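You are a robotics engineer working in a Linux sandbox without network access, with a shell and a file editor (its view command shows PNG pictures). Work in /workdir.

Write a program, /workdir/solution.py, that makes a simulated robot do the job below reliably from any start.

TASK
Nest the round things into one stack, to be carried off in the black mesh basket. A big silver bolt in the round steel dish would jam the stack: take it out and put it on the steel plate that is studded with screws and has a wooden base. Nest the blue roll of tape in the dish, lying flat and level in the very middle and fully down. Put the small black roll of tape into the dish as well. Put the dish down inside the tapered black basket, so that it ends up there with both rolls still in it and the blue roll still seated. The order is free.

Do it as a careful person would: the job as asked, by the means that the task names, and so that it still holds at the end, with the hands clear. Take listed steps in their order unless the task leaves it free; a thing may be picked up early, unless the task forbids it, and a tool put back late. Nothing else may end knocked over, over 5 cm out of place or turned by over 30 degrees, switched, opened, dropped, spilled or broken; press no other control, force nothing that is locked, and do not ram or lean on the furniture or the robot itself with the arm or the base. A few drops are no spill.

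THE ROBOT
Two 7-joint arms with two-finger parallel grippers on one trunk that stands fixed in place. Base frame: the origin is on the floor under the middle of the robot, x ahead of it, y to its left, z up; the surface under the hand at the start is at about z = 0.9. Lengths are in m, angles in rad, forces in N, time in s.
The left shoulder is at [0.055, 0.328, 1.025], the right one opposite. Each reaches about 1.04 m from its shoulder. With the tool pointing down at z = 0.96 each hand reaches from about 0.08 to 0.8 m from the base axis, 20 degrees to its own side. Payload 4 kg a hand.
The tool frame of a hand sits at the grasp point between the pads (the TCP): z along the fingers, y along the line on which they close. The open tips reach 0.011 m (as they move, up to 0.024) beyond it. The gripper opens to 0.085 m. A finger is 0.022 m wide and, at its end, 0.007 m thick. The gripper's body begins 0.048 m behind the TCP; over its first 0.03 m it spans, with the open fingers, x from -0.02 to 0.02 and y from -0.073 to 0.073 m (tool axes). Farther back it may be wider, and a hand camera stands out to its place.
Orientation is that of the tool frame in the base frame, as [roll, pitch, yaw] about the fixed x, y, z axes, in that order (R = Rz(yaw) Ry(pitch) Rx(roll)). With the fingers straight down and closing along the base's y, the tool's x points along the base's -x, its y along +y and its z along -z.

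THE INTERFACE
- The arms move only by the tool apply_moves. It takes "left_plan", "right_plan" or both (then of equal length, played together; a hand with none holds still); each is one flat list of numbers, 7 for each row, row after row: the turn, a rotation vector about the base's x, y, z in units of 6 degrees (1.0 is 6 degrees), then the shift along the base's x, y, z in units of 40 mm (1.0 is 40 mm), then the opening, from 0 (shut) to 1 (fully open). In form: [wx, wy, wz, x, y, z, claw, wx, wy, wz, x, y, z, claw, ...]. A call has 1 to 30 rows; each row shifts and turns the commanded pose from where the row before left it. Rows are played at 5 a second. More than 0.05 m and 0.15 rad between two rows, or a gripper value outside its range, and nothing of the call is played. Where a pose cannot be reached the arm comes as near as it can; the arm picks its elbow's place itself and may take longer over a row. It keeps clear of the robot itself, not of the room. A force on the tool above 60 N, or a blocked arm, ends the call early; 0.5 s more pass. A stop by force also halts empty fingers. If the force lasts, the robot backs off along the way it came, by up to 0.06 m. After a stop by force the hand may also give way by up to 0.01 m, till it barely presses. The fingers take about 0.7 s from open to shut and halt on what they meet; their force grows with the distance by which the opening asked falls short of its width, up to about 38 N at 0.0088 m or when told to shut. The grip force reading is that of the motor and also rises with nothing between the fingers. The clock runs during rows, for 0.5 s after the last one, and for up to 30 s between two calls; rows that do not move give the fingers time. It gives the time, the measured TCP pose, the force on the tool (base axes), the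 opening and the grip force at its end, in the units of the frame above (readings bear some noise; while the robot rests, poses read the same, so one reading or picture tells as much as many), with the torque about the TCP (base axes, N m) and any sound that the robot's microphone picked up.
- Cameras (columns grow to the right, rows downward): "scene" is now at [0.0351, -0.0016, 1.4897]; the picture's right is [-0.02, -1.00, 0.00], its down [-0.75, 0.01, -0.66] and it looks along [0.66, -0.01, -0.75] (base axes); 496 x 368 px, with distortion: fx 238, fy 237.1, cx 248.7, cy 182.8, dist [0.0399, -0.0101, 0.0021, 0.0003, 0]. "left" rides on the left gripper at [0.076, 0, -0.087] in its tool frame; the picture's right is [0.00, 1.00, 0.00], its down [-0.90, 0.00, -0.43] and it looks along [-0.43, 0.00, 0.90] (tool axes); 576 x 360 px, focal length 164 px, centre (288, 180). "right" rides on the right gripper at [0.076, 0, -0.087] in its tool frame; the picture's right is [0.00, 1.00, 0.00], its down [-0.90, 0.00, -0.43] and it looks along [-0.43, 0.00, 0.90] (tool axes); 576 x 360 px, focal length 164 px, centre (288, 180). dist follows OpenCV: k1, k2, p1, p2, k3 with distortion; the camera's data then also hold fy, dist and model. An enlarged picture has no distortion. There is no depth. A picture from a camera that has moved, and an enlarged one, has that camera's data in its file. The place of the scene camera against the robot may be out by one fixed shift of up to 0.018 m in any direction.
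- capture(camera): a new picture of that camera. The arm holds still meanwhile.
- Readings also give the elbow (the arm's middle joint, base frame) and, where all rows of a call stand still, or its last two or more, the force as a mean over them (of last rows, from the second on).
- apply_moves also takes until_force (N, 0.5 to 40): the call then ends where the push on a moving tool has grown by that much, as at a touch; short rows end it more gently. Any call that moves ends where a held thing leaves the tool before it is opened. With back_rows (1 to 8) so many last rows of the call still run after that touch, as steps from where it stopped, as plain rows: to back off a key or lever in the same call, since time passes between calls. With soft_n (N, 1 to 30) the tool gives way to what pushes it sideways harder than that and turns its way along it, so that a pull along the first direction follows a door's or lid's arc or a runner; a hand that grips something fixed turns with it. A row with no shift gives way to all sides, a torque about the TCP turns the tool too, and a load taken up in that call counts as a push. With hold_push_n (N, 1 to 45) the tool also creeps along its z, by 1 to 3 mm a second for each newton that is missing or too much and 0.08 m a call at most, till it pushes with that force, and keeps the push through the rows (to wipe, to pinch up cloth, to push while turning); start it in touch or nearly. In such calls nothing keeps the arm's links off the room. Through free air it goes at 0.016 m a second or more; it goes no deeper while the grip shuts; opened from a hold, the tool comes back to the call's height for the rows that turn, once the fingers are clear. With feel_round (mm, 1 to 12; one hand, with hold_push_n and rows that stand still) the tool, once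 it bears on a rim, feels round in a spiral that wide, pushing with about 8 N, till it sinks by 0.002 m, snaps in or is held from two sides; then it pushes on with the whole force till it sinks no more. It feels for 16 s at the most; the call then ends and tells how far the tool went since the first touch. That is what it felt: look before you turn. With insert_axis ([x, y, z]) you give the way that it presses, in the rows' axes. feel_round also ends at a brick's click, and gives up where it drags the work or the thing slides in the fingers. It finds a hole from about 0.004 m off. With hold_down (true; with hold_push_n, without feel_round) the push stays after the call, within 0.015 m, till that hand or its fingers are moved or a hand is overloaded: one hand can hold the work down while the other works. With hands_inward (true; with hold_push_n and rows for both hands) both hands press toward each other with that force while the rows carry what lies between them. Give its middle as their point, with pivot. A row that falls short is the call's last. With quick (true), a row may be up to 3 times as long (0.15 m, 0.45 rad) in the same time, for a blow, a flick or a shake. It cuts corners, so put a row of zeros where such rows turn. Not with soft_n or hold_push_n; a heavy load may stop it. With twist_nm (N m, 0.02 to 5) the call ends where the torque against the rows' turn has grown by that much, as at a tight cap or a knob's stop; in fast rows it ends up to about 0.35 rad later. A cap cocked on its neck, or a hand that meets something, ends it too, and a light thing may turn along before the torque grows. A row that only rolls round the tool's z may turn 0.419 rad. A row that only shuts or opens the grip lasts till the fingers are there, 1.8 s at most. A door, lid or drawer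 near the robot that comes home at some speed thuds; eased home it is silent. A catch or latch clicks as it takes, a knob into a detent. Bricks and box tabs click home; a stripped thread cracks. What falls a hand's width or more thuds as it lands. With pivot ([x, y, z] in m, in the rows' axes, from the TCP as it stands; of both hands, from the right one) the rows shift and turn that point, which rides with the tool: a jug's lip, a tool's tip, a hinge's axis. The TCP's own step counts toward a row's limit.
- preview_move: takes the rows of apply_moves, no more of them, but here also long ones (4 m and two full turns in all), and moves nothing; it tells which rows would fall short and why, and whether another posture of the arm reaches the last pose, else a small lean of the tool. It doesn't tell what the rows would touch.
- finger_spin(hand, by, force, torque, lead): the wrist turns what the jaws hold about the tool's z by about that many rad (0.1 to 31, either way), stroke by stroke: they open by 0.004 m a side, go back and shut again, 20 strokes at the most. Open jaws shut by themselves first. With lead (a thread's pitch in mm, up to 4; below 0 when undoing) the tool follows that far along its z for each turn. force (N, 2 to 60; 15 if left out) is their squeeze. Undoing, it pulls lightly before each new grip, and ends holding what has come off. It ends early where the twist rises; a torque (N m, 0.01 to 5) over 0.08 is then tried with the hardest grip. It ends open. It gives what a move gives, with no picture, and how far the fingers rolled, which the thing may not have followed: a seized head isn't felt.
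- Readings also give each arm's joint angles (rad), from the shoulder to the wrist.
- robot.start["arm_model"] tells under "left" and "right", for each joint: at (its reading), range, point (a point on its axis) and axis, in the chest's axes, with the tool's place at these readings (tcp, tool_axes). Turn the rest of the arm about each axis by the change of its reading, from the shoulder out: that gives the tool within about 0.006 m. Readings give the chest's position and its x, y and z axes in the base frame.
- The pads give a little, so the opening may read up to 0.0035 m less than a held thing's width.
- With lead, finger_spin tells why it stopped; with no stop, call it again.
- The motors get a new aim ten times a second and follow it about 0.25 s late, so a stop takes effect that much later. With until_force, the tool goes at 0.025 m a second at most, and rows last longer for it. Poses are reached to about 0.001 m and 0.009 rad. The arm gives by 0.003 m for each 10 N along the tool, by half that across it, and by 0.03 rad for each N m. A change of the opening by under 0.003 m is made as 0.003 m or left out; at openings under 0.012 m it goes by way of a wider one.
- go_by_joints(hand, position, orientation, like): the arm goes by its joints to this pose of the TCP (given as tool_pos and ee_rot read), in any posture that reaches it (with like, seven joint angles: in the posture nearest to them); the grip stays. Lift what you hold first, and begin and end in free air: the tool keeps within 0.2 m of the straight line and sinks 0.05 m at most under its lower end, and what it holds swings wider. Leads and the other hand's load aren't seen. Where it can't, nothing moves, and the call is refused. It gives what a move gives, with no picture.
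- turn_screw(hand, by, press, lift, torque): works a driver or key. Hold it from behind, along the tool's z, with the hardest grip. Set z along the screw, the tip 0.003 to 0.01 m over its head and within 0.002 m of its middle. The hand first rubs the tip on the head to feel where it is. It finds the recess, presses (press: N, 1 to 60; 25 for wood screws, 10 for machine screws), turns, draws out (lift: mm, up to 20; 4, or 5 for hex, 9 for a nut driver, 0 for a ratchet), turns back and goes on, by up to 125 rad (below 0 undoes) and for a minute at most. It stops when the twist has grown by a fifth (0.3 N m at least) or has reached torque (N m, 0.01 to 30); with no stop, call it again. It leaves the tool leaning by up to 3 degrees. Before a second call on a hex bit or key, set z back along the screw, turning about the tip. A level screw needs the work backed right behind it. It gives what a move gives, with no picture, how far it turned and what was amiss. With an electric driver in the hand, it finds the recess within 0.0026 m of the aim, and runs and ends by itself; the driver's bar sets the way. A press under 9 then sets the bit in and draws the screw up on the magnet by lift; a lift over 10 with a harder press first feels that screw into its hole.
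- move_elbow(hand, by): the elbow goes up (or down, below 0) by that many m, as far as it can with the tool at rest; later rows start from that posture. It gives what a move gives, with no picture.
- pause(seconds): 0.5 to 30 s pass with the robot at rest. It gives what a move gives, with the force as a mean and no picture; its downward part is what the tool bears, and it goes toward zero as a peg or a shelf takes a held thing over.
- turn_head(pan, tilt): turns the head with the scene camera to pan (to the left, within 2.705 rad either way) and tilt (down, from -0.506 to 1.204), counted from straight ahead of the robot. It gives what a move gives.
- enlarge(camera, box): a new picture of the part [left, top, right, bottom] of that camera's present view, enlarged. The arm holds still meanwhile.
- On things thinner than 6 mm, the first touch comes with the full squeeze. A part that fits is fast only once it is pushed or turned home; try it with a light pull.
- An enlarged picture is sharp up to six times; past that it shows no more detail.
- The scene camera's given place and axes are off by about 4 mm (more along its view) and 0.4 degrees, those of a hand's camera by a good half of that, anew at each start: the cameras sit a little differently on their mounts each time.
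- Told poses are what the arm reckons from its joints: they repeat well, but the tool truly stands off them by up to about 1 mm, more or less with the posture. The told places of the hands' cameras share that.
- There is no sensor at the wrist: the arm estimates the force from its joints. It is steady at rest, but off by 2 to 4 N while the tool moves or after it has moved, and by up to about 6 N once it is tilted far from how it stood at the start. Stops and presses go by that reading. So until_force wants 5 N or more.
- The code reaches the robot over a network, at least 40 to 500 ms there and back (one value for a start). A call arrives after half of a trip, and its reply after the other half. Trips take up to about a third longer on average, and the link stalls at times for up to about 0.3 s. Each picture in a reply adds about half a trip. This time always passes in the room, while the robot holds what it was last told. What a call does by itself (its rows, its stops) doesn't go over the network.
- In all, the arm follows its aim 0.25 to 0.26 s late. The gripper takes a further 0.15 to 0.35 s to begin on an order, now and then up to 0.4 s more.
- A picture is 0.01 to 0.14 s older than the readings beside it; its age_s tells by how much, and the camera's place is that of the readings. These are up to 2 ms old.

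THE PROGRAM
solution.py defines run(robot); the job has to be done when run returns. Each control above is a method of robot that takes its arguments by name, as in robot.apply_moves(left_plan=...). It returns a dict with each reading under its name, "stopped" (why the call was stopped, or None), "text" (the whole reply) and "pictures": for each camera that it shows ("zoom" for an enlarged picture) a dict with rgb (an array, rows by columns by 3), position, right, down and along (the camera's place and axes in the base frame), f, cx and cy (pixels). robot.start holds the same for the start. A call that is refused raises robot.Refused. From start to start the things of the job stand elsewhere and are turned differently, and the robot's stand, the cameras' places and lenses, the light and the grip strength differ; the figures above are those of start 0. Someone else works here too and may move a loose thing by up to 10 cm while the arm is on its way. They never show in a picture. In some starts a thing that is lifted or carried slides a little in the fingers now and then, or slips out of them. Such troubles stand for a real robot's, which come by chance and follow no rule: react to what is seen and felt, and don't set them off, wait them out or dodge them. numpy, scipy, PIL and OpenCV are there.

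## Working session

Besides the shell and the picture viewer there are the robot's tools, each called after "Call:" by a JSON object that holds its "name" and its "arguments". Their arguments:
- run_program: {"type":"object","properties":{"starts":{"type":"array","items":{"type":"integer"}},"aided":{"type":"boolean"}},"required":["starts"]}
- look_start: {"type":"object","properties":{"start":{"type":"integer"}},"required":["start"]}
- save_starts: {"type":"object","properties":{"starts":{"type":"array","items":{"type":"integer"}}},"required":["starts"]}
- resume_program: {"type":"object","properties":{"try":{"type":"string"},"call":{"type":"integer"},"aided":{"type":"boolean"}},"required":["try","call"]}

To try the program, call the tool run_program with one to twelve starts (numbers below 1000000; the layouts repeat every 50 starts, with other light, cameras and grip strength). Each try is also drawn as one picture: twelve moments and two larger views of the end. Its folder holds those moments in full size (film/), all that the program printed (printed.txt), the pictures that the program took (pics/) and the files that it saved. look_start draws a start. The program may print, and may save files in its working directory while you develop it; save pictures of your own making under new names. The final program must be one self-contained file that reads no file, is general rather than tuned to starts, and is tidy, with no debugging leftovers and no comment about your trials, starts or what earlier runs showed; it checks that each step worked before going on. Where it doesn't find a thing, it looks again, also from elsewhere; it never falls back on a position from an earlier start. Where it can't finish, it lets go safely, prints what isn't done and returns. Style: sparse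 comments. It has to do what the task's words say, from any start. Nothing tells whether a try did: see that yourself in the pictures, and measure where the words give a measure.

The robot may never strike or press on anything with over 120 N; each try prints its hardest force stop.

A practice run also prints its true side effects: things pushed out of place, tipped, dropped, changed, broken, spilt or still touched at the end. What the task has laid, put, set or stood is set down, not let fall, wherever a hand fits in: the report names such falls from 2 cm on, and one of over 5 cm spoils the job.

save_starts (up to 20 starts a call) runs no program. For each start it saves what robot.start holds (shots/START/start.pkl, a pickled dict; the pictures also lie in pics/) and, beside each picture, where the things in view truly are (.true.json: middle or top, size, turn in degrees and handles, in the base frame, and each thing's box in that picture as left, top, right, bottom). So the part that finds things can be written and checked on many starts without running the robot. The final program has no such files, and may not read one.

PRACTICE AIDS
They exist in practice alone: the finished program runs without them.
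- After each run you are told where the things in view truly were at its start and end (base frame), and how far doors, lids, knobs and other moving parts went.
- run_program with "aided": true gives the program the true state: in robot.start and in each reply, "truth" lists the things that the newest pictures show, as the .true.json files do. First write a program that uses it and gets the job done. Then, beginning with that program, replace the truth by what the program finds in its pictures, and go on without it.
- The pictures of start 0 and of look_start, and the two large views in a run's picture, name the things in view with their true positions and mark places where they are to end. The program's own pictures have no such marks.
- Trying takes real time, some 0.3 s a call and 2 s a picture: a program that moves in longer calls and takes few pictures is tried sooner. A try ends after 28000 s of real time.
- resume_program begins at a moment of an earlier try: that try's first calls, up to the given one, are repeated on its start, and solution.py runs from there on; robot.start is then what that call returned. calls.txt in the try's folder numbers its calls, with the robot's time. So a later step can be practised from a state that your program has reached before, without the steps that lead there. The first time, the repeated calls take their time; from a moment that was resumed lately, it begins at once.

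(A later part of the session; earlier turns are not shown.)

```bash
cd /workdir && cat src/c_cam.py src/d_arm.py ex/dev.py
```

```text
# ---------------------------------------------------------------- pictures

VIEW_AXES = ("right", "down", "along")
HEAD_TILT = 0.87
# For each pan of the head: squares (x, y, half side) to search for the round things, and for the plate.
SCENE_VIEWS = [
    (0.0, ([(0.75, 0.24, 0.26), (0.75, -0.2, 0.26)], [(0.33, 0.13, 0.24)])),
    (0.0, ([(0.35, 0.22, 0.24), (0.35, -0.22, 0.24)], [(0.45, 0.0, 0.4)])),
    (0.6, ([(0.7, 0.6, 0.3)], [(0.35, 0.5, 0.3)])),
    (-0.6, ([(0.7, -0.6, 0.3)], [(0.35, -0.5, 0.3)])),
]
SCOUTING = [np.array([x, y, TABLE]) for x, y in ((0.8, 0.1), (0.75, 0.35), (0.45, 0.25), (0.42, 0.0), (0.4, -0.3), (0.7, -0.55))]
Sighting = namedtuple("Sighting", "foot facing quality")
# grain: the pitch of the first search; turns: the headings to try; least: the agreement that counts as found.
Look = namedtuple("Look", "radius height grain turns least")
LOOKS = {
    "bolt": Look(0.03, 0.02, 0.003, range(0, 180, 12), 0.45),
    "plate": Look(0.11, 0.03, 0.008, range(0, 180, 8), 0.48),
    "dish": Look(0.075, 0.042, 0.003, None, 0.23),
    "basket": Look(0.13, 0.29, 0.005, None, 0.17),
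    "blue": Look(0.055, 0.025, 0.004, None, 0.33),
    "black": Look(0.031, 0.019, 0.0025, None, 0.26),
    "fingers": Look(0.048, 0.0, 0.0015, None, 0.3),
}
# At the points, the channel should be higher on the side `high` than on the side `low`.
Cue = namedtuple("Cue", "channel points low high exact")


def project(camera, points):
    offset = np.asarray(points) - camera["position"]
    depth = np.maximum(offset @ camera["along"], 1e-3)
    return np.stack([camera["cx"] + camera["f"] * (offset @ camera["right"]) / depth,
                     camera["cy"] + camera["f"] * (offset @ camera["down"]) / depth], -1)


def shifted(camera, shift):
    return dict(camera, position=camera["position"] + shift)


def seen_from(camera, position, axes):
    return dict(camera, position=(camera["position"] - position) @ axes, **{key: camera[key] @ axes for key in VIEW_AXES})


def outline(name, foot, margin):
    return np.vstack([circle(foot + UP * z, LOOKS[name].radius + margin, 12) for z in (0, LOOKS[name].height)])


def blurred(image, sigma):
    return cv2.GaussianBlur(image, (0, 0), max(sigma, 0.4))


def channel(picture, name, sigma):
    """Brightness, warmth of colour or fine texture, scaled so that a clear edge changes it by one or more."""
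    rgb = picture["rgb"].astype(np.float32) + 10
    if name == "busy":
        light = np.log(blurred(rgb.mean(2), 0.6))
        busy = 3 * np.log(blurred(abs(light - blurred(light, 1.2)), 1.2) + 0.012)
        # Thin lines drop out, while a thread's broad band stays.
        disc = cv2.getStructuringElement(cv2.MORPH_ELLIPSE, (2 * round(2.4 * sigma) + 1,) * 2)
        return blurred(cv2.morphologyEx(busy, cv2.MORPH_OPEN, disc), 0.7 * sigma)
    red, green, blue = np.moveaxis(blurred(rgb, sigma), 2, 0)
    return 6 * np.log(red + green + blue) if name == "light" else 7 * np.log(red / blue)


def edge(name, points, normals, exact=True):
    return [Cue(name, points, -normals, normals, exact)]


def ridge(name, points, normals):
    return [Cue(name, points, side * normals, 0 * normals, True) for side in (-1.5, 1.5)]


def finger_cues(count):
    """The edges of the fully open fingers, in the tool frame."""
    x, y, z = FINGER_WIDTH / 2, FULL_OPEN / 2, tip_reach(FULL_OPEN)
    lines = [("light", (x, y + 0.0015, z), (x, y + 0.0015, z - 0.036), (0, 1, 0)),
             ("light", (x, y + 0.007, z - 0.018), (x, y + 0.007, z - 0.036), (0, -1, 0)),
             ("warm", (x, y + 0.007, z), (x, y + 0.007, z - 0.01), (0, 1, 0)),
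             ("warm", (x, y + 0.001, z), (x, y + 0.006, z), (1, 0, 0)),
             ("light", (x, y, z), (-x, y, z), (0, -1, 0)),
             ("light", (-x, y, z), (-x, y, z - 0.02), (0, -1, 0))]
    mirror = np.repeat([[1, 1, 1], [1, -1, 1]], count, 0)
    return [edge(name, np.tile(np.linspace(a, b, count), (2, 1)) * mirror, normal * mirror)[0] for name, a, b, normal in lines]


def cues_for(name, eye, count):
    """What shows a thing that stands at the origin to a camera at eye."""
    out = circle(np.zeros(3), 1.0, count)

    def ring(radius, height):
        return radius * out + UP * np.reshape(height, (-1, 1))

    def silhouette(radius, height):
        return ring(radius, height * (out @ eye < radius))

    def sides(xs, y, z):
        normals = np.repeat([[0, 1.0, 0], [0, -1.0, 0]], len(xs), 0)
        return np.outer(np.tile(xs, 2), [1, 0, 0]) + y * normals + UP * z, normals

    if name == "fingers":
        return finger_cues(count // 6)
    if name == "blue":
        return edge("warm", ring(0.0411, 0.025), -out) + edge("warm", silhouette(0.055, 0.025), out, False)
    if name == "black":
        return (edge("light", ring(0.0208, 0.019), -out) + edge("warm", ring(0.0208, 0.019), -out)
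                + edge("light", ring(0.0177, 0.019), out, False) + edge("warm", silhouette(0.031, 0.019), out, False))
    if name == "dish":
        return (ridge("light", ring(0.0741, 0.041), out) + edge("light", ring(0.0748, 0.041), -out)
                + edge("warm", ring(0.0748, 0.041), out, False) + edge("light", ring(0.063, DISH_FLOOR), -out, False))
    if name == "basket":
        band = 0.014 * (out @ eye > 0.13)
        return (edge("light", ring(0.13, 0.287 - band), out) + edge("light", ring(0.124, 0.273 + band), -out)
                + edge("warm", silhouette(0.104, 0.018), out))
    if name == "plate":
        along, across = np.linspace(-0.45, 0.45, count // 3), [1, 0, 2]
        long = sides(along * PLATE[0], PLATE[1] / 2, PLATE_TOP - TABLE)
        short = sides(along * PLATE[1], PLATE[0] / 2, PLATE_TOP - TABLE)
        return edge("warm", *long) + edge("warm", short[0][:, across], short[1][:, across])
    shank, normals = sides(np.linspace(-0.023, 0.023, count // 3), 0.0055, 0.007)
    ends = np.array([[-1.0, 0, 0], [1, 0, 0]])
    return edge("busy", shank, -normals) * 2 + edge("busy", ends * 0.0255 + UP * 0.007, -ends)


def agreement(picture, images, cues, reach, feet, yaw):
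    """How well the picture shows the cues, from -1 to 1, for each of the feet."""
    view = np.array([picture[key] for key in VIEW_AXES])
    centres = ((feet - picture["position"]) @ view.T).astype(np.float32).T[:, :, None]
    total = 0.0
    for cue in cues:
        values = []
        for side in (cue.low, cue.high):
            x, y, z = centres + (view @ turn(UP * yaw) @ (cue.points + reach * side).T).astype(np.float32)[:, None]
            zoom = float(picture["f"]) / np.maximum(z, 1e-3)
            values.append(cv2.remap(images[cue.channel], x * zoom + float(picture["cx"] - 0.5),
                                    y * zoom + float(picture["cy"] - 0.5), cv2.INTER_LINEAR, borderValue=np.nan))
        rise = np.nan_to_num(values[1] - values[0])
        total = total + (rise / (abs(rise) + 1)).mean(1)
    return total / len(cues)


def lookup(picture, image, points):
    pixels = (project(picture, points) - 0.5).astype(np.float32)
    return cv2.remap(image, pixels, None, cv2.INTER_LINEAR)


def thread_share(picture, foot, yaw):
    """How much of the fine pattern along the bolt's shank has the pitch of its thread."""
    lines = grid([-0.002, -0.001, 0, 0.001, 0.002], np.arange(200) * 0.0002 - 0.02, [0.0105])[:, [1, 0, 2]]
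    light = lookup(picture, picture["rgb"].astype(np.float32).mean(2), (foot + lines @ turn(UP * yaw).T).reshape(5, -1, 3))
    power = (abs(np.fft.rfft(light * np.hanning(200))) ** 2).sum(0)
    turns = np.fft.rfftfreq(200, 0.0002) * THREAD_PITCH
    return power[abs(turns - 1) < 0.1].sum() / (power[turns > 0.3].sum() + 1e-6)


def refine(name, picture, images, reaches, foot, yaw, ranged):
    """Fits the thing's place on ever finer grids; where ranged, its size in the picture gives its height."""
    look = LOOKS[name]
    for level, stride, count in ((0, 0.5, 2), (1, 0.8, 3), (2, 0.8, 7), (2, 0.25, 3), (2, 0.07, 3)):
        eye = picture["position"] - foot
        cues = cues_for(name, eye, 72)
        near = stride * reaches[level] * np.arange(-count, count + 1)
        closer = (eye - UP * look.height) / look.radius
        feet = foot + grid(near, near, near if ranged else [0.0]) @ [[1, 0, 0], [0, 1, 0], closer]
        yaws = yaw + near / look.radius if look.turns else [0.0]
        fitted = [cue for cue in cues if cue.exact or level < 2]
        fits = np.array([agreement(picture, images[level], fitted, reaches[level], feet, yaw) for yaw in yaws])
        i, j = np.unravel_index(fits.argmax(), fits.shape)
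        foot, yaw = feet[j], yaws[i]
    quality = agreement(picture, images[1], cues, reaches[1], foot[None], yaw)[0]
    if name == "bolt":
        quality = min(quality, thread_share(picture, foot, yaw))
    return Sighting(foot, heading(yaw) if look.turns else None, quality)


def find(name, picture, guess, span):
    """The thing within span of the guess, or None."""
    look = LOOKS[name]
    distance = max((guess + UP * look.height - picture["position"]) @ picture["along"], 0.08)
    pixel = distance / picture["f"]
    close = np.linalg.norm(guess - picture["position"]) < 0.58
    ranged = not close if name == "basket" else close and not look.turns
    reaches = np.geomspace(look.grain, look.grain if name == "bolt" else min(1.2 * pixel, look.grain), 3)
    cues = cues_for(name, picture["position"] - guess, 24 if span > 0.1 else 48)
    images = [{key: channel(picture, key, 0.45 * reach / pixel) for key in {c.channel for c in cues}} for reach in reaches]

    steps = np.arange(-span, span + 1e-6, look.grain)
    rises = steps[::2] if name == "fingers" else [0.0, 0.012, 0.024] if ranged and span < 0.1 else [0.0]
    feet = guess + grid(steps, steps, rises)
    yaws = np.radians(look.turns or [0])
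    scores = np.hstack([[agreement(picture, images[0], cues, look.grain, part, yaw) for yaw in yaws]
                        for part in np.array_split(feet, 1 + len(feet) // 4000)])
    peaks, sightings = scores.max(0), []
    while len(sightings) < 4 and peaks.max() > max(0.5 * look.least, 0.7 * scores.max()):
        best = peaks.argmax()
        peaks[np.linalg.norm(feet[:, :2] - feet[best, :2], axis=1) < 2.5 * look.grain] = -1
        sightings.append(refine(name, picture, images, reaches, feet[best], yaws[scores[:, best].argmax()], ranged))
    best = max(sightings, key=lambda s: s.quality, default=None)
    # A thing that is just where it should be may be largely hidden.
    expected = best and span < 0.1 and apart(best.foot, guess) < 0.015
    return best if best and best.quality > look.least * (0.6 if expected else 1) else None


def free_spots(scene, name, foot):
    """Places on the table, and how much bare room each leaves round the thing that was taken up at foot."""
    look = LOOKS[name]
    pitch = 0.005
    xs, ys = np.arange(0.51, 1.0, pitch), np.arange(-0.6, 0.5, pitch)
    spots = grid(xs, ys, [TABLE])
    top = lookup(scene, np.log(blurred(scene["rgb"].astype(np.float32), 1.0) + 10), spots.reshape(len(xs), len(ys), 3))
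    change = top - np.median(top[: len(xs) // 2, len(ys) // 2:], axis=(0, 1))
    bare = (np.ptp(change, axis=2) < 0.17) & (abs(change.mean(2)) < 0.35)
    if foot[2] < TABLE + 0.002:
        for height in np.linspace(0, look.height, 4):
            rays = spots + (scene["position"] - spots) * height / (scene["position"][2] - TABLE) - foot
            bare |= np.hypot(*rays.T[:2]).reshape(bare.shape) < look.radius + 0.02
    room = cv2.distanceTransform(np.pad(bare, 1).astype(np.uint8), cv2.DIST_L2, 5)[1:-1, 1:-1].ravel()
    return spots, pitch * room - look.radius


# ---------------------------------------------------------------- moving

class Link:
    """The robot and its newest readings."""

    def __init__(self, robot):
        self.robot = robot
        self.readings = robot.start

    def call(self, control, **arguments):
        try:
            reply = getattr(self.robot, control)(**arguments)
        except self.robot.Refused as error:
            raise Trouble(f"{control} was refused: {error}") from None
        if "left_tool_pos" in reply:
            self.readings = reply
        return reply

    def enlarge(self, name, pixels=None):
        """A picture without distortion from the named camera, enlarged on the given pixels."""
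        size = np.array(self.robot.start["pictures"][name]["rgb"].shape[1::-1])
        pixels = np.clip([[0, 0], size] if pixels is None else pixels, 0, size)
        half = size / 2 * max(*np.ptp(pixels, axis=0) / size, 1 / 6)
        middle = np.clip((pixels.min(0) + pixels.max(0)) / 2, half, size - half)
        box = np.round(np.r_[middle - half, middle + half]).astype(int).tolist()
        return self.call("enlarge", camera=name, box=box)["pictures"]["zoom"]


class Arm:
    def __init__(self, link, side):
        self.link, self.side = link, side
        self.chain = Chain(link.robot.start, side)
        self.opening = FULL_OPEN
        self.hold = None
        self.way_out = []
        self.pressed = None
        self.lens = seen_from(link.robot.start["pictures"][side], *self.pose)
        self.lens_error = np.zeros(3)

    def reading(self, name):
        return np.array(self.link.readings[f"{self.side}_{name}"])

    @property
    def pose(self):
        return self.reading("tool_pos"), Rotation.from_euler("xyz", self.reading("ee_rot")).as_matrix()

    @property
    def joints(self):
        return self.reading("joint angles")

    @property
    def gap(self):
        return float(np.clip(self.reading("opening"), 0, FULL_OPEN))

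    @property
    def tip_height(self):
        position, axes = self.pose
        return position[2] + axes[2, 2] * tip_reach(self.gap) - abs(axes[2, 0]) * FINGER_WIDTH / 2

    @property
    def load(self):
        if self.hold and self.hold.name in SHAPES:
            return load_balls(self.hold.name, self.hold.foot, *self.hold.grasp[:2])
        return None

    @property
    def balls(self):
        return loaded(self.gap, self.load)

    def grips(self):
        """Whether the fingers are shut on something about as wide as the thing that they went for."""
        width = self.hold.grasp.width
        return self.reading("finger_force") > 5 and max(EMPTY, 0.8 * width - 0.003) < self.gap < width + 0.011

    def play(self, rows, **options):
        """Gives why the rows were cut short, or None."""
        for i in range(0, len(rows), 30):
            plan = {self.side + "_plan": np.ravel(rows[i:i + 30]).tolist()}
            stopped = self.link.call("apply_moves", **plan, **options)["stopped"]
            if stopped:
                return stopped
        return None

    def row(self, swing=(0, 0, 0), shift=(0, 0, 0)):
        return np.r_[np.divide(swing, np.radians(6)), np.divide(shift, 0.04), self.opening / FULL_OPEN]

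    def rows_through(self, poses, pace):
        (position, axes), rows = self.pose, []
        if self.pressed:
            # Rows count from the commanded pose, which a press has left beyond the real one.
            rows.append(self.row(turn_between(self.pressed[1], axes), position - self.pressed[0]))
            self.pressed = None
        steps = []
        for goal, goal_axes in poses:
            swing, shift = turn_between(axes, goal_axes), goal - position
            count = int(max(np.linalg.norm(shift) / pace, np.linalg.norm(swing) / min(5 * pace, 0.14))) + 1
            steps += [np.array([swing, shift]) / count] * count
            position, axes = goal, goal_axes
        steps[:1] = [0.35 * steps[0], 0.65 * steps[0]]
        steps[-1:] = [0.65 * steps[-1], 0.35 * steps[-1]]
        return rows + [self.row(*step) for step in steps]

    def go(self, poses, pace=0.032, within=0.005):
        """Moves through free air and trims off what is left at the end."""
        for _ in range(2):
            stopped = self.play(self.rows_through(poses, pace) + [self.row()] * 2)
            if stopped:
                raise Trouble(f"the {self.side} arm was stopped: {stopped}")
            poses, pace = poses[-1:], 0.012
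            left = np.linalg.norm(self.pose[0] - poses[0][0])
            if left < within:
                break
        if left > 0.006:
            raise Trouble(f"the {self.side} arm fell short of its aim")

    def settle(self, pose):
        self.go([pose], 0.012, 0.0007)

    def feel(self, poses, force=12):
        """Moves slowly until a push is felt; gives how far above the last pose the hand ends."""
        stopped = self.play(self.rows_through(poses, 0.005) + [self.row()], until_force=force)
        if stopped and "as was asked" not in stopped:
            raise Trouble(f"the {self.side} arm was stopped: {stopped}")
        self.pressed = None if stopped else poses[-1]
        return self.pose[0][2] - poses[-1][0][2]

    def jaws(self, opening, steps=1):
        if opening != self.opening:
            start, rows = self.gap, []
            for self.opening in np.linspace(start, opening, steps + 1)[1:]:
                rows.append(self.row())
            self.play(rows + [self.row()] * 2)

    def release(self, opening):
        self.jaws(opening, 2)
        self.hold = None

    def take_posture(self, joints):
        position, axes = (v[0] for v in self.chain.forward(joints[None])[:2])
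        self.link.call("go_by_joints", hand=self.side, position=position.tolist(), like=joints.tolist(),
                       orientation=Rotation.from_matrix(axes).as_euler("xyz").tolist())

    def calibrate(self):
        """Learns from the open fingers how the camera sits on its mount."""
        self.jaws(FULL_OPEN)
        picture = self.link.enlarge(self.side, project(self.lens, grid([-0.02, 0.02], [-0.055, 0.055], [-0.03, 0.02])))
        sighting = find("fingers", seen_from(picture, *self.pose), np.zeros(3), 0.012)
        if sighting:
            self.lens_error = sighting.foot

    def look(self, points):
        position, axes = self.pose
        picture = self.link.enlarge(self.side, project(self.lens, (points - position) @ axes + self.lens_error))
        return shifted(picture, -axes @ self.lens_error)




# ======== development wrapper
import pickle
np.set_printoptions(precision=4,suppress=True,linewidth=200)
TRUE={'bolt':"ten millimetre bolt",'plate':"steel test plate",'blue':"masking tape",'dish':"steel parts dish",'black':"insulating tape",'basket':"waste paper basket"}
TR={}; LOG=[]; OUT=[]; J=[None]
def say(*a): OUT.append(f"{J[0].link.readings['t']:6.1f} "+' '.join(str(x) for x in a))
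def _note(r):
    for t in r.get('truth') or []:
        for k,n in TRUE.items():
            if t['name']==n: TR[k]=dict(t,t=r.get('t'))
    for p in (r.get('pictures') or {}).values(): p['truth']={k:TR[k] for k,n in TRUE.items() if any(t['name']==n for t in r.get('truth') or [])}
_call=Link.call
def call(s,control,**a):
    r=_call(s,control,**a); _note(r)
    if r.get('stopped'): say('STOP',r['stopped'][:75],s.readings['left_tool_pos'],s.readings['right_tool_pos'])
    h=[l for l in r['text'].split('\n') if 'heard' in l]
    if h: say(h)
    return r
Link.call=call
_look=Arm.look
def look(s,points): return dict(_look(s,points),hand=(*s.pose,s.gap),side=s.side,held=s.hold and s.hold.name,lens_error=s.lens_error)
Arm.look=look
HH={'bolt':.009,'plate':.016,'blue':.0125,'black':.0095,'dish':.021,'basket':.145}
_find=find
def find(name,picture,guess,span):
    s=_find(name,picture,guess,span); t=picture['truth'].get(name); H='hand' in picture
    LOG.append(dict(name=name,pic=picture,guess=np.array(guess),span=span-.03*H,held=picture.get('held'),known={k:np.array(v) for k,v in J[0].at.items()},found=s and (s.foot.copy(),s.facing,s.quality),t=J[0].link.readings['t']))
    if s or H: say('find',len(LOG)-1,name,'H' if H else 'S',s and s.foot,s and round(s.quality,2),*(['| err',(s.foot+UP*HH[name]-t['centre']).round(4)*1e3 if s else t['centre'],t['tilt']] if t else []))
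    return s
def _trace(cls,name,after=lambda s,r,*a:''):
    f=getattr(cls,name)
    def g(s,*a,**k):
        r=f(s,*a,**k); say(name,after(s,r,*a)); return r
    setattr(cls,name,g)
_trace(Arm,'feel',lambda s,r,*a:f"{s.side} short {r:.4f} F {s.reading('ft_force')} o {s.gap}")
_trace(Job,'pinch',lambda s,r,arm,*a:f"{a[0]} o {arm.gap} {arm.reading('finger_force')}")
_trace(Job,'check_hold',lambda s,r,arm:f"o {arm.gap}")
_trace(Job,'stand_off',lambda s,r,arm,p:f"{arm.side} az {np.degrees(bearing(p.grasp.axes[:,2])):.0f} tilt {np.degrees(np.arccos(min(1,-p.grasp.axes[2,2]))):.0f} o {p.grasp.opening:.3f} price {p.price:.2f}")
_trace(Job,'nest_grasps',lambda s,r,*n:f"{r[0][0].offset} tilt {np.degrees(r[0][1]):.0f} az {np.degrees(bearing(r[0][2].axes[:,2])):.0f}")
_trace(Job,'nudge_blue',lambda s,r,x:f'extra {x:.4f} short {r:.4f}')
_print=print
def print(*a): say('PRINT',*a); _print(*a)
def run(robot):
    _note(robot.start); J[0]=j=Job(robot)
    try: j.do()
    finally:
        if TR: j.link.call('capture',camera='scene')
        pickle.dump(LOG,open('log.pkl','wb')); open('trace.txt','w').write('\n'.join(OUT)+'\n')
        for l in OUT:
            if 'STOP' in l and 'as was' not in l and 'changed by' not in l: _print(l)
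```

Call:
{"name": "run_program", "arguments": {"starts": [22,25], "aided": true}}

```text
start 22: the program ran to its end; ended at 423 s after 181 calls; force stops 0; side effects: none; picture: runs/025_start22/film.png
truly, at the start (base frame, m): ten millimetre bolt middle [0.63, 0.04, 0.923], turned 90.0 degrees; steel test plate middle [0.264, 0.051, 0.916], turned -144.0 degrees; masking tape middle [0.831, 0.281, 0.912], turned 24.0 degrees; steel parts dish middle [0.63, 0.04, 0.921], turned 90.0 degrees; insulating tape middle [0.76, 0.126, 0.909], turned 109.0 degrees; waste paper basket middle [0.642, -0.299, 1.045], turned -66.0 degrees; gauge spindle middle [0.34, 0.359, 0.937], turned to 0.0 degrees (shut 0.0, open 122.0); red peak hand middle [0.334, 0.352, 0.932], turned to 0.0 degrees (shut 0.0, open 124.0); torque gauge middle [0.34, 0.36, 0.915], turned 90.0 degrees; purple case lid middle [0.333, -0.328, 0.909], turned to 190.6 degrees (shut 0.0, open 191.0); extension bar middle [0.273, -0.245, 0.932], turned -90.0 degrees; screwdriver set case middle [0.335, -0.226, 0.919], turned 90.0 degrees; seven millimetre socket middle [0.298, -0.217, 0.923], turned 79.0 degrees; hex bit middle [0.426, -0.189, 0.925], turned 90.0 degrees; eight millimetre socket middle [0.298, -0.201, 0.923], turned 116.0 degrees; six millimetre socket middle [0.272, -0.217, 0.923], turned 92.0 degrees
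truly, at the end (base frame, m): ten millimetre bolt middle [0.266, 0.053, 0.939], turned -147.0 degrees; steel test plate middle [0.264, 0.051, 0.916], turned -144.0 degrees; masking tape middle [0.631, -0.311, 0.93], turned 6.0 degrees; steel parts dish middle [0.631, -0.311, 0.925], turned -28.0 degrees; insulating tape middle [0.629, -0.31, 0.927], turned 25.0 degrees; waste paper basket middle [0.64, -0.314, 1.045], turned -64.0 degrees; box cover plate middle [0.3, -0.6, 0.941], turned 90.0 degrees; front cover screw middle [0.328, -0.648, 0.941], turned 90.0 degrees; die-cast box middle [0.3, -0.6, 0.92], turned 90.0 degrees; sheared bolt head middle [0.47, 0.465, 0.905], turned 105.0 degrees; gauge spindle middle [0.34, 0.359, 0.937], turned to 0.0 degrees (shut 0.0, open 122.0); red peak hand middle [0.334, 0.352, 0.932], turned to 0.0 degrees (shut 0.0, open 124.0); torque gauge middle [0.34, 0.36, 0.915], turned 90.0 degrees; ten millimetre nut middle [0.55, 0.465, 0.904], turned 90.0 degrees; ten millimetre washer middle [0.58, 0.515, 0.901], turned 115.0 degrees; purple case lid middle [0.333, -0.328, 0.909], turned to 190.6 degrees (shut 0.0, open 191.0)
truly, parts that move: gauge spindle turns from 0 (shut) to 122 (open) degrees: 0 at the start, 0 to 0 on the way, 0 at the end; red peak hand turns from 0 (shut) to 124 (open) degrees: 0 at the start, 0 to 0 on the way, 0 at the end; purple case lid turns from 0 (shut) to 191 (open) degrees: 190.6 at the start, 190.6 to 190.6 on the way, 190.6 at the end; ratchet collar turns from -24 (shut) to 24 (open) degrees: -0 at the start, -0 to -0 on the way, -0 at the end; clear bit cover turns from 0 (shut) to 200 (open) degrees: 200 at the start, 200 to 200 on the way, 200 at the end; magnetic bit holder turns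 from 0 (shut) to 360 (open) degrees: -0 at the start, -0 to -0 on the way, -0 at the end
Setback: the left arm was stopped: stopped in row 10 (left hand): the held thing left the tool; the commanded pose is now the measured one
Done.
  59.5 STOP stopped in row 10 (left hand): the held thing left the tool; the commanded  [0.4225, 0.0457, 1.0512] [0.3664, -0.5499, 1.1208]

start 25: the program ran to its end; ended at 525 s after 259 calls; force stops 0; side effects: none; picture: runs/025_start25/film.png
truly, at the start (base frame, m): ten millimetre bolt middle [0.63, 0.09, 0.923], turned 90.0 degrees; steel test plate middle [0.26, 0.119, 0.916], turned 123.0 degrees; masking tape middle [0.765, 0.382, 0.912], turned -102.0 degrees; steel parts dish middle [0.63, 0.09, 0.921], turned 90.0 degrees; insulating tape middle [0.845, -0.055, 0.909], turned 121.0 degrees; waste paper basket middle [0.637, -0.209, 1.045], turned -100.0 degrees; gauge spindle middle [0.34, 0.409, 0.937], turned to 0.0 degrees (shut 0.0, open 122.0); red peak hand middle [0.334, 0.402, 0.932], turned to 0.0 degrees (shut 0.0, open 124.0); torque gauge middle [0.34, 0.41, 0.915], turned 90.0 degrees; purple case lid middle [0.333, -0.278, 0.909], turned to 190.6 degrees (shut 0.0, open 191.0); extension bar middle [0.273, -0.195, 0.932], turned -90.0 degrees; back cover screw middle [0.272, -0.502, 0.941], turned 90.0 degrees; ribbed cross-head bit middle [0.38, -0.161, 0.925], turned 90.0 degrees; screwdriver set case middle [0.335, -0.176, 0.919], turned 90.0 degrees; bar clip middle [0.247, -0.188, 0.932], slid to -0.0 (shut 0.0, open 0.002); seven millimetre socket middle [0.298, -0.167, 0.923], turned 79.0 degrees
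truly, at the end (base frame, m): ten millimetre bolt middle [0.264, 0.115, 0.939], turned 123.0 degrees; steel test plate middle [0.26, 0.119, 0.916], turned 123.0 degrees; masking tape middle [0.627, -0.22, 0.93], turned 101.0 degrees; steel parts dish middle [0.628, -0.22, 0.925], turned -18.0 degrees; insulating tape middle [0.628, -0.221, 0.927], turned 90.0 degrees; waste paper basket middle [0.634, -0.218, 1.045], turned -100.0 degrees; front cover screw middle [0.328, -0.598, 0.941], turned 90.0 degrees; box cover plate middle [0.3, -0.55, 0.941], turned 90.0 degrees; die-cast box middle [0.3, -0.55, 0.92], turned 90.0 degrees; gauge spindle middle [0.34, 0.409, 0.937], turned to 0.0 degrees (shut 0.0, open 122.0); red peak hand middle [0.334, 0.402, 0.932], turned to 0.0 degrees (shut 0.0, open 124.0); sheared bolt head middle [0.47, 0.515, 0.905], turned 105.0 degrees; torque gauge middle [0.34, 0.41, 0.915], turned 90.0 degrees; ten millimetre nut middle [0.55, 0.515, 0.904], turned 90.0 degrees; ten millimetre washer middle [0.58, 0.565, 0.901], turned 115.0 degrees; ratchet screwdriver middle [0.173, -0.369, 0.916], turned -3.0 degrees
truly, parts that move: gauge spindle turns from 0 (shut) to 122 (open) degrees: 0 at the start, 0 to 0 on the way, 0 at the end; red peak hand turns from 0 (shut) to 124 (open) degrees: 0 at the start, 0 to 0 on the way, 0 at the end; purple case lid turns from 0 (shut) to 191 (open) degrees: 190.6 at the start, 190.6 to 190.6 on the way, 190.6 at the end; bar clip slides from 0 (shut) to 2 (open) mm: -0 at the start, -0 to -0 on the way, -0 at the end; clear bit cover turns from 0 (shut) to 200 (open) degrees: 200 at the start, 200 to 200 on the way, 200 at the end; ratchet collar turns from -24 (shut) to 24 (open) degrees: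 -0 at the start, -0 to -0 on the way, -0 at the end; magnetic bit holder turns from 0 (shut) to 360 (open) degrees: -0 at the start, -0 to -0 on the way, -0 at the end
Setback: the left arm was stopped: stopped in row 9 (left hand): the held thing left the tool; the commanded pose is now the measured one
Setback: the left arm was stopped: stopped in row 12 (left hand): the held thing left the tool; the commanded pose is now the measured one
Setback: the right arm was stopped: stopped in row 8 (right hand): the held thing left the tool; the commanded pose is now the measured one
Setback: the right arm was stopped: stopped in row 8 (right hand): the held thing left the tool; the commanded pose is now the measured one
Setback: the left arm was stopped: stopped in row 10 (left hand): the held thing left the tool; the commanded pose is now the measured one
Done.
  53.5 STOP stopped in row 9 (left hand): the held thing left the tool; the commanded p [0.6297, 0.0962, 1.0075] [0.3652, -0.5464, 1.12]
  89.5 STOP stopped in row 12 (left hand): the held thing left the tool; the commanded  [0.3622, 0.1141, 1.0523] [0.3653, -0.5464, 1.12]
 162.7 STOP stopped in row 8 (right hand): the held thing left the tool; the commanded  [0.3661, 0.5465, 1.1199] [0.5484, 0.0907, 1.0117]
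 208.3 STOP stopped in row 8 (right hand): the held thing left the tool; the commanded  [0.3663, 0.5464, 1.1198] [0.6096, 0.0787, 1.2325]
 407.7 STOP stopped in row 10 (left hand): the held thing left the tool; the commanded  [0.6435, 0.0492, 1.0114] [0.3658, -0.5464, 1.1194]
```

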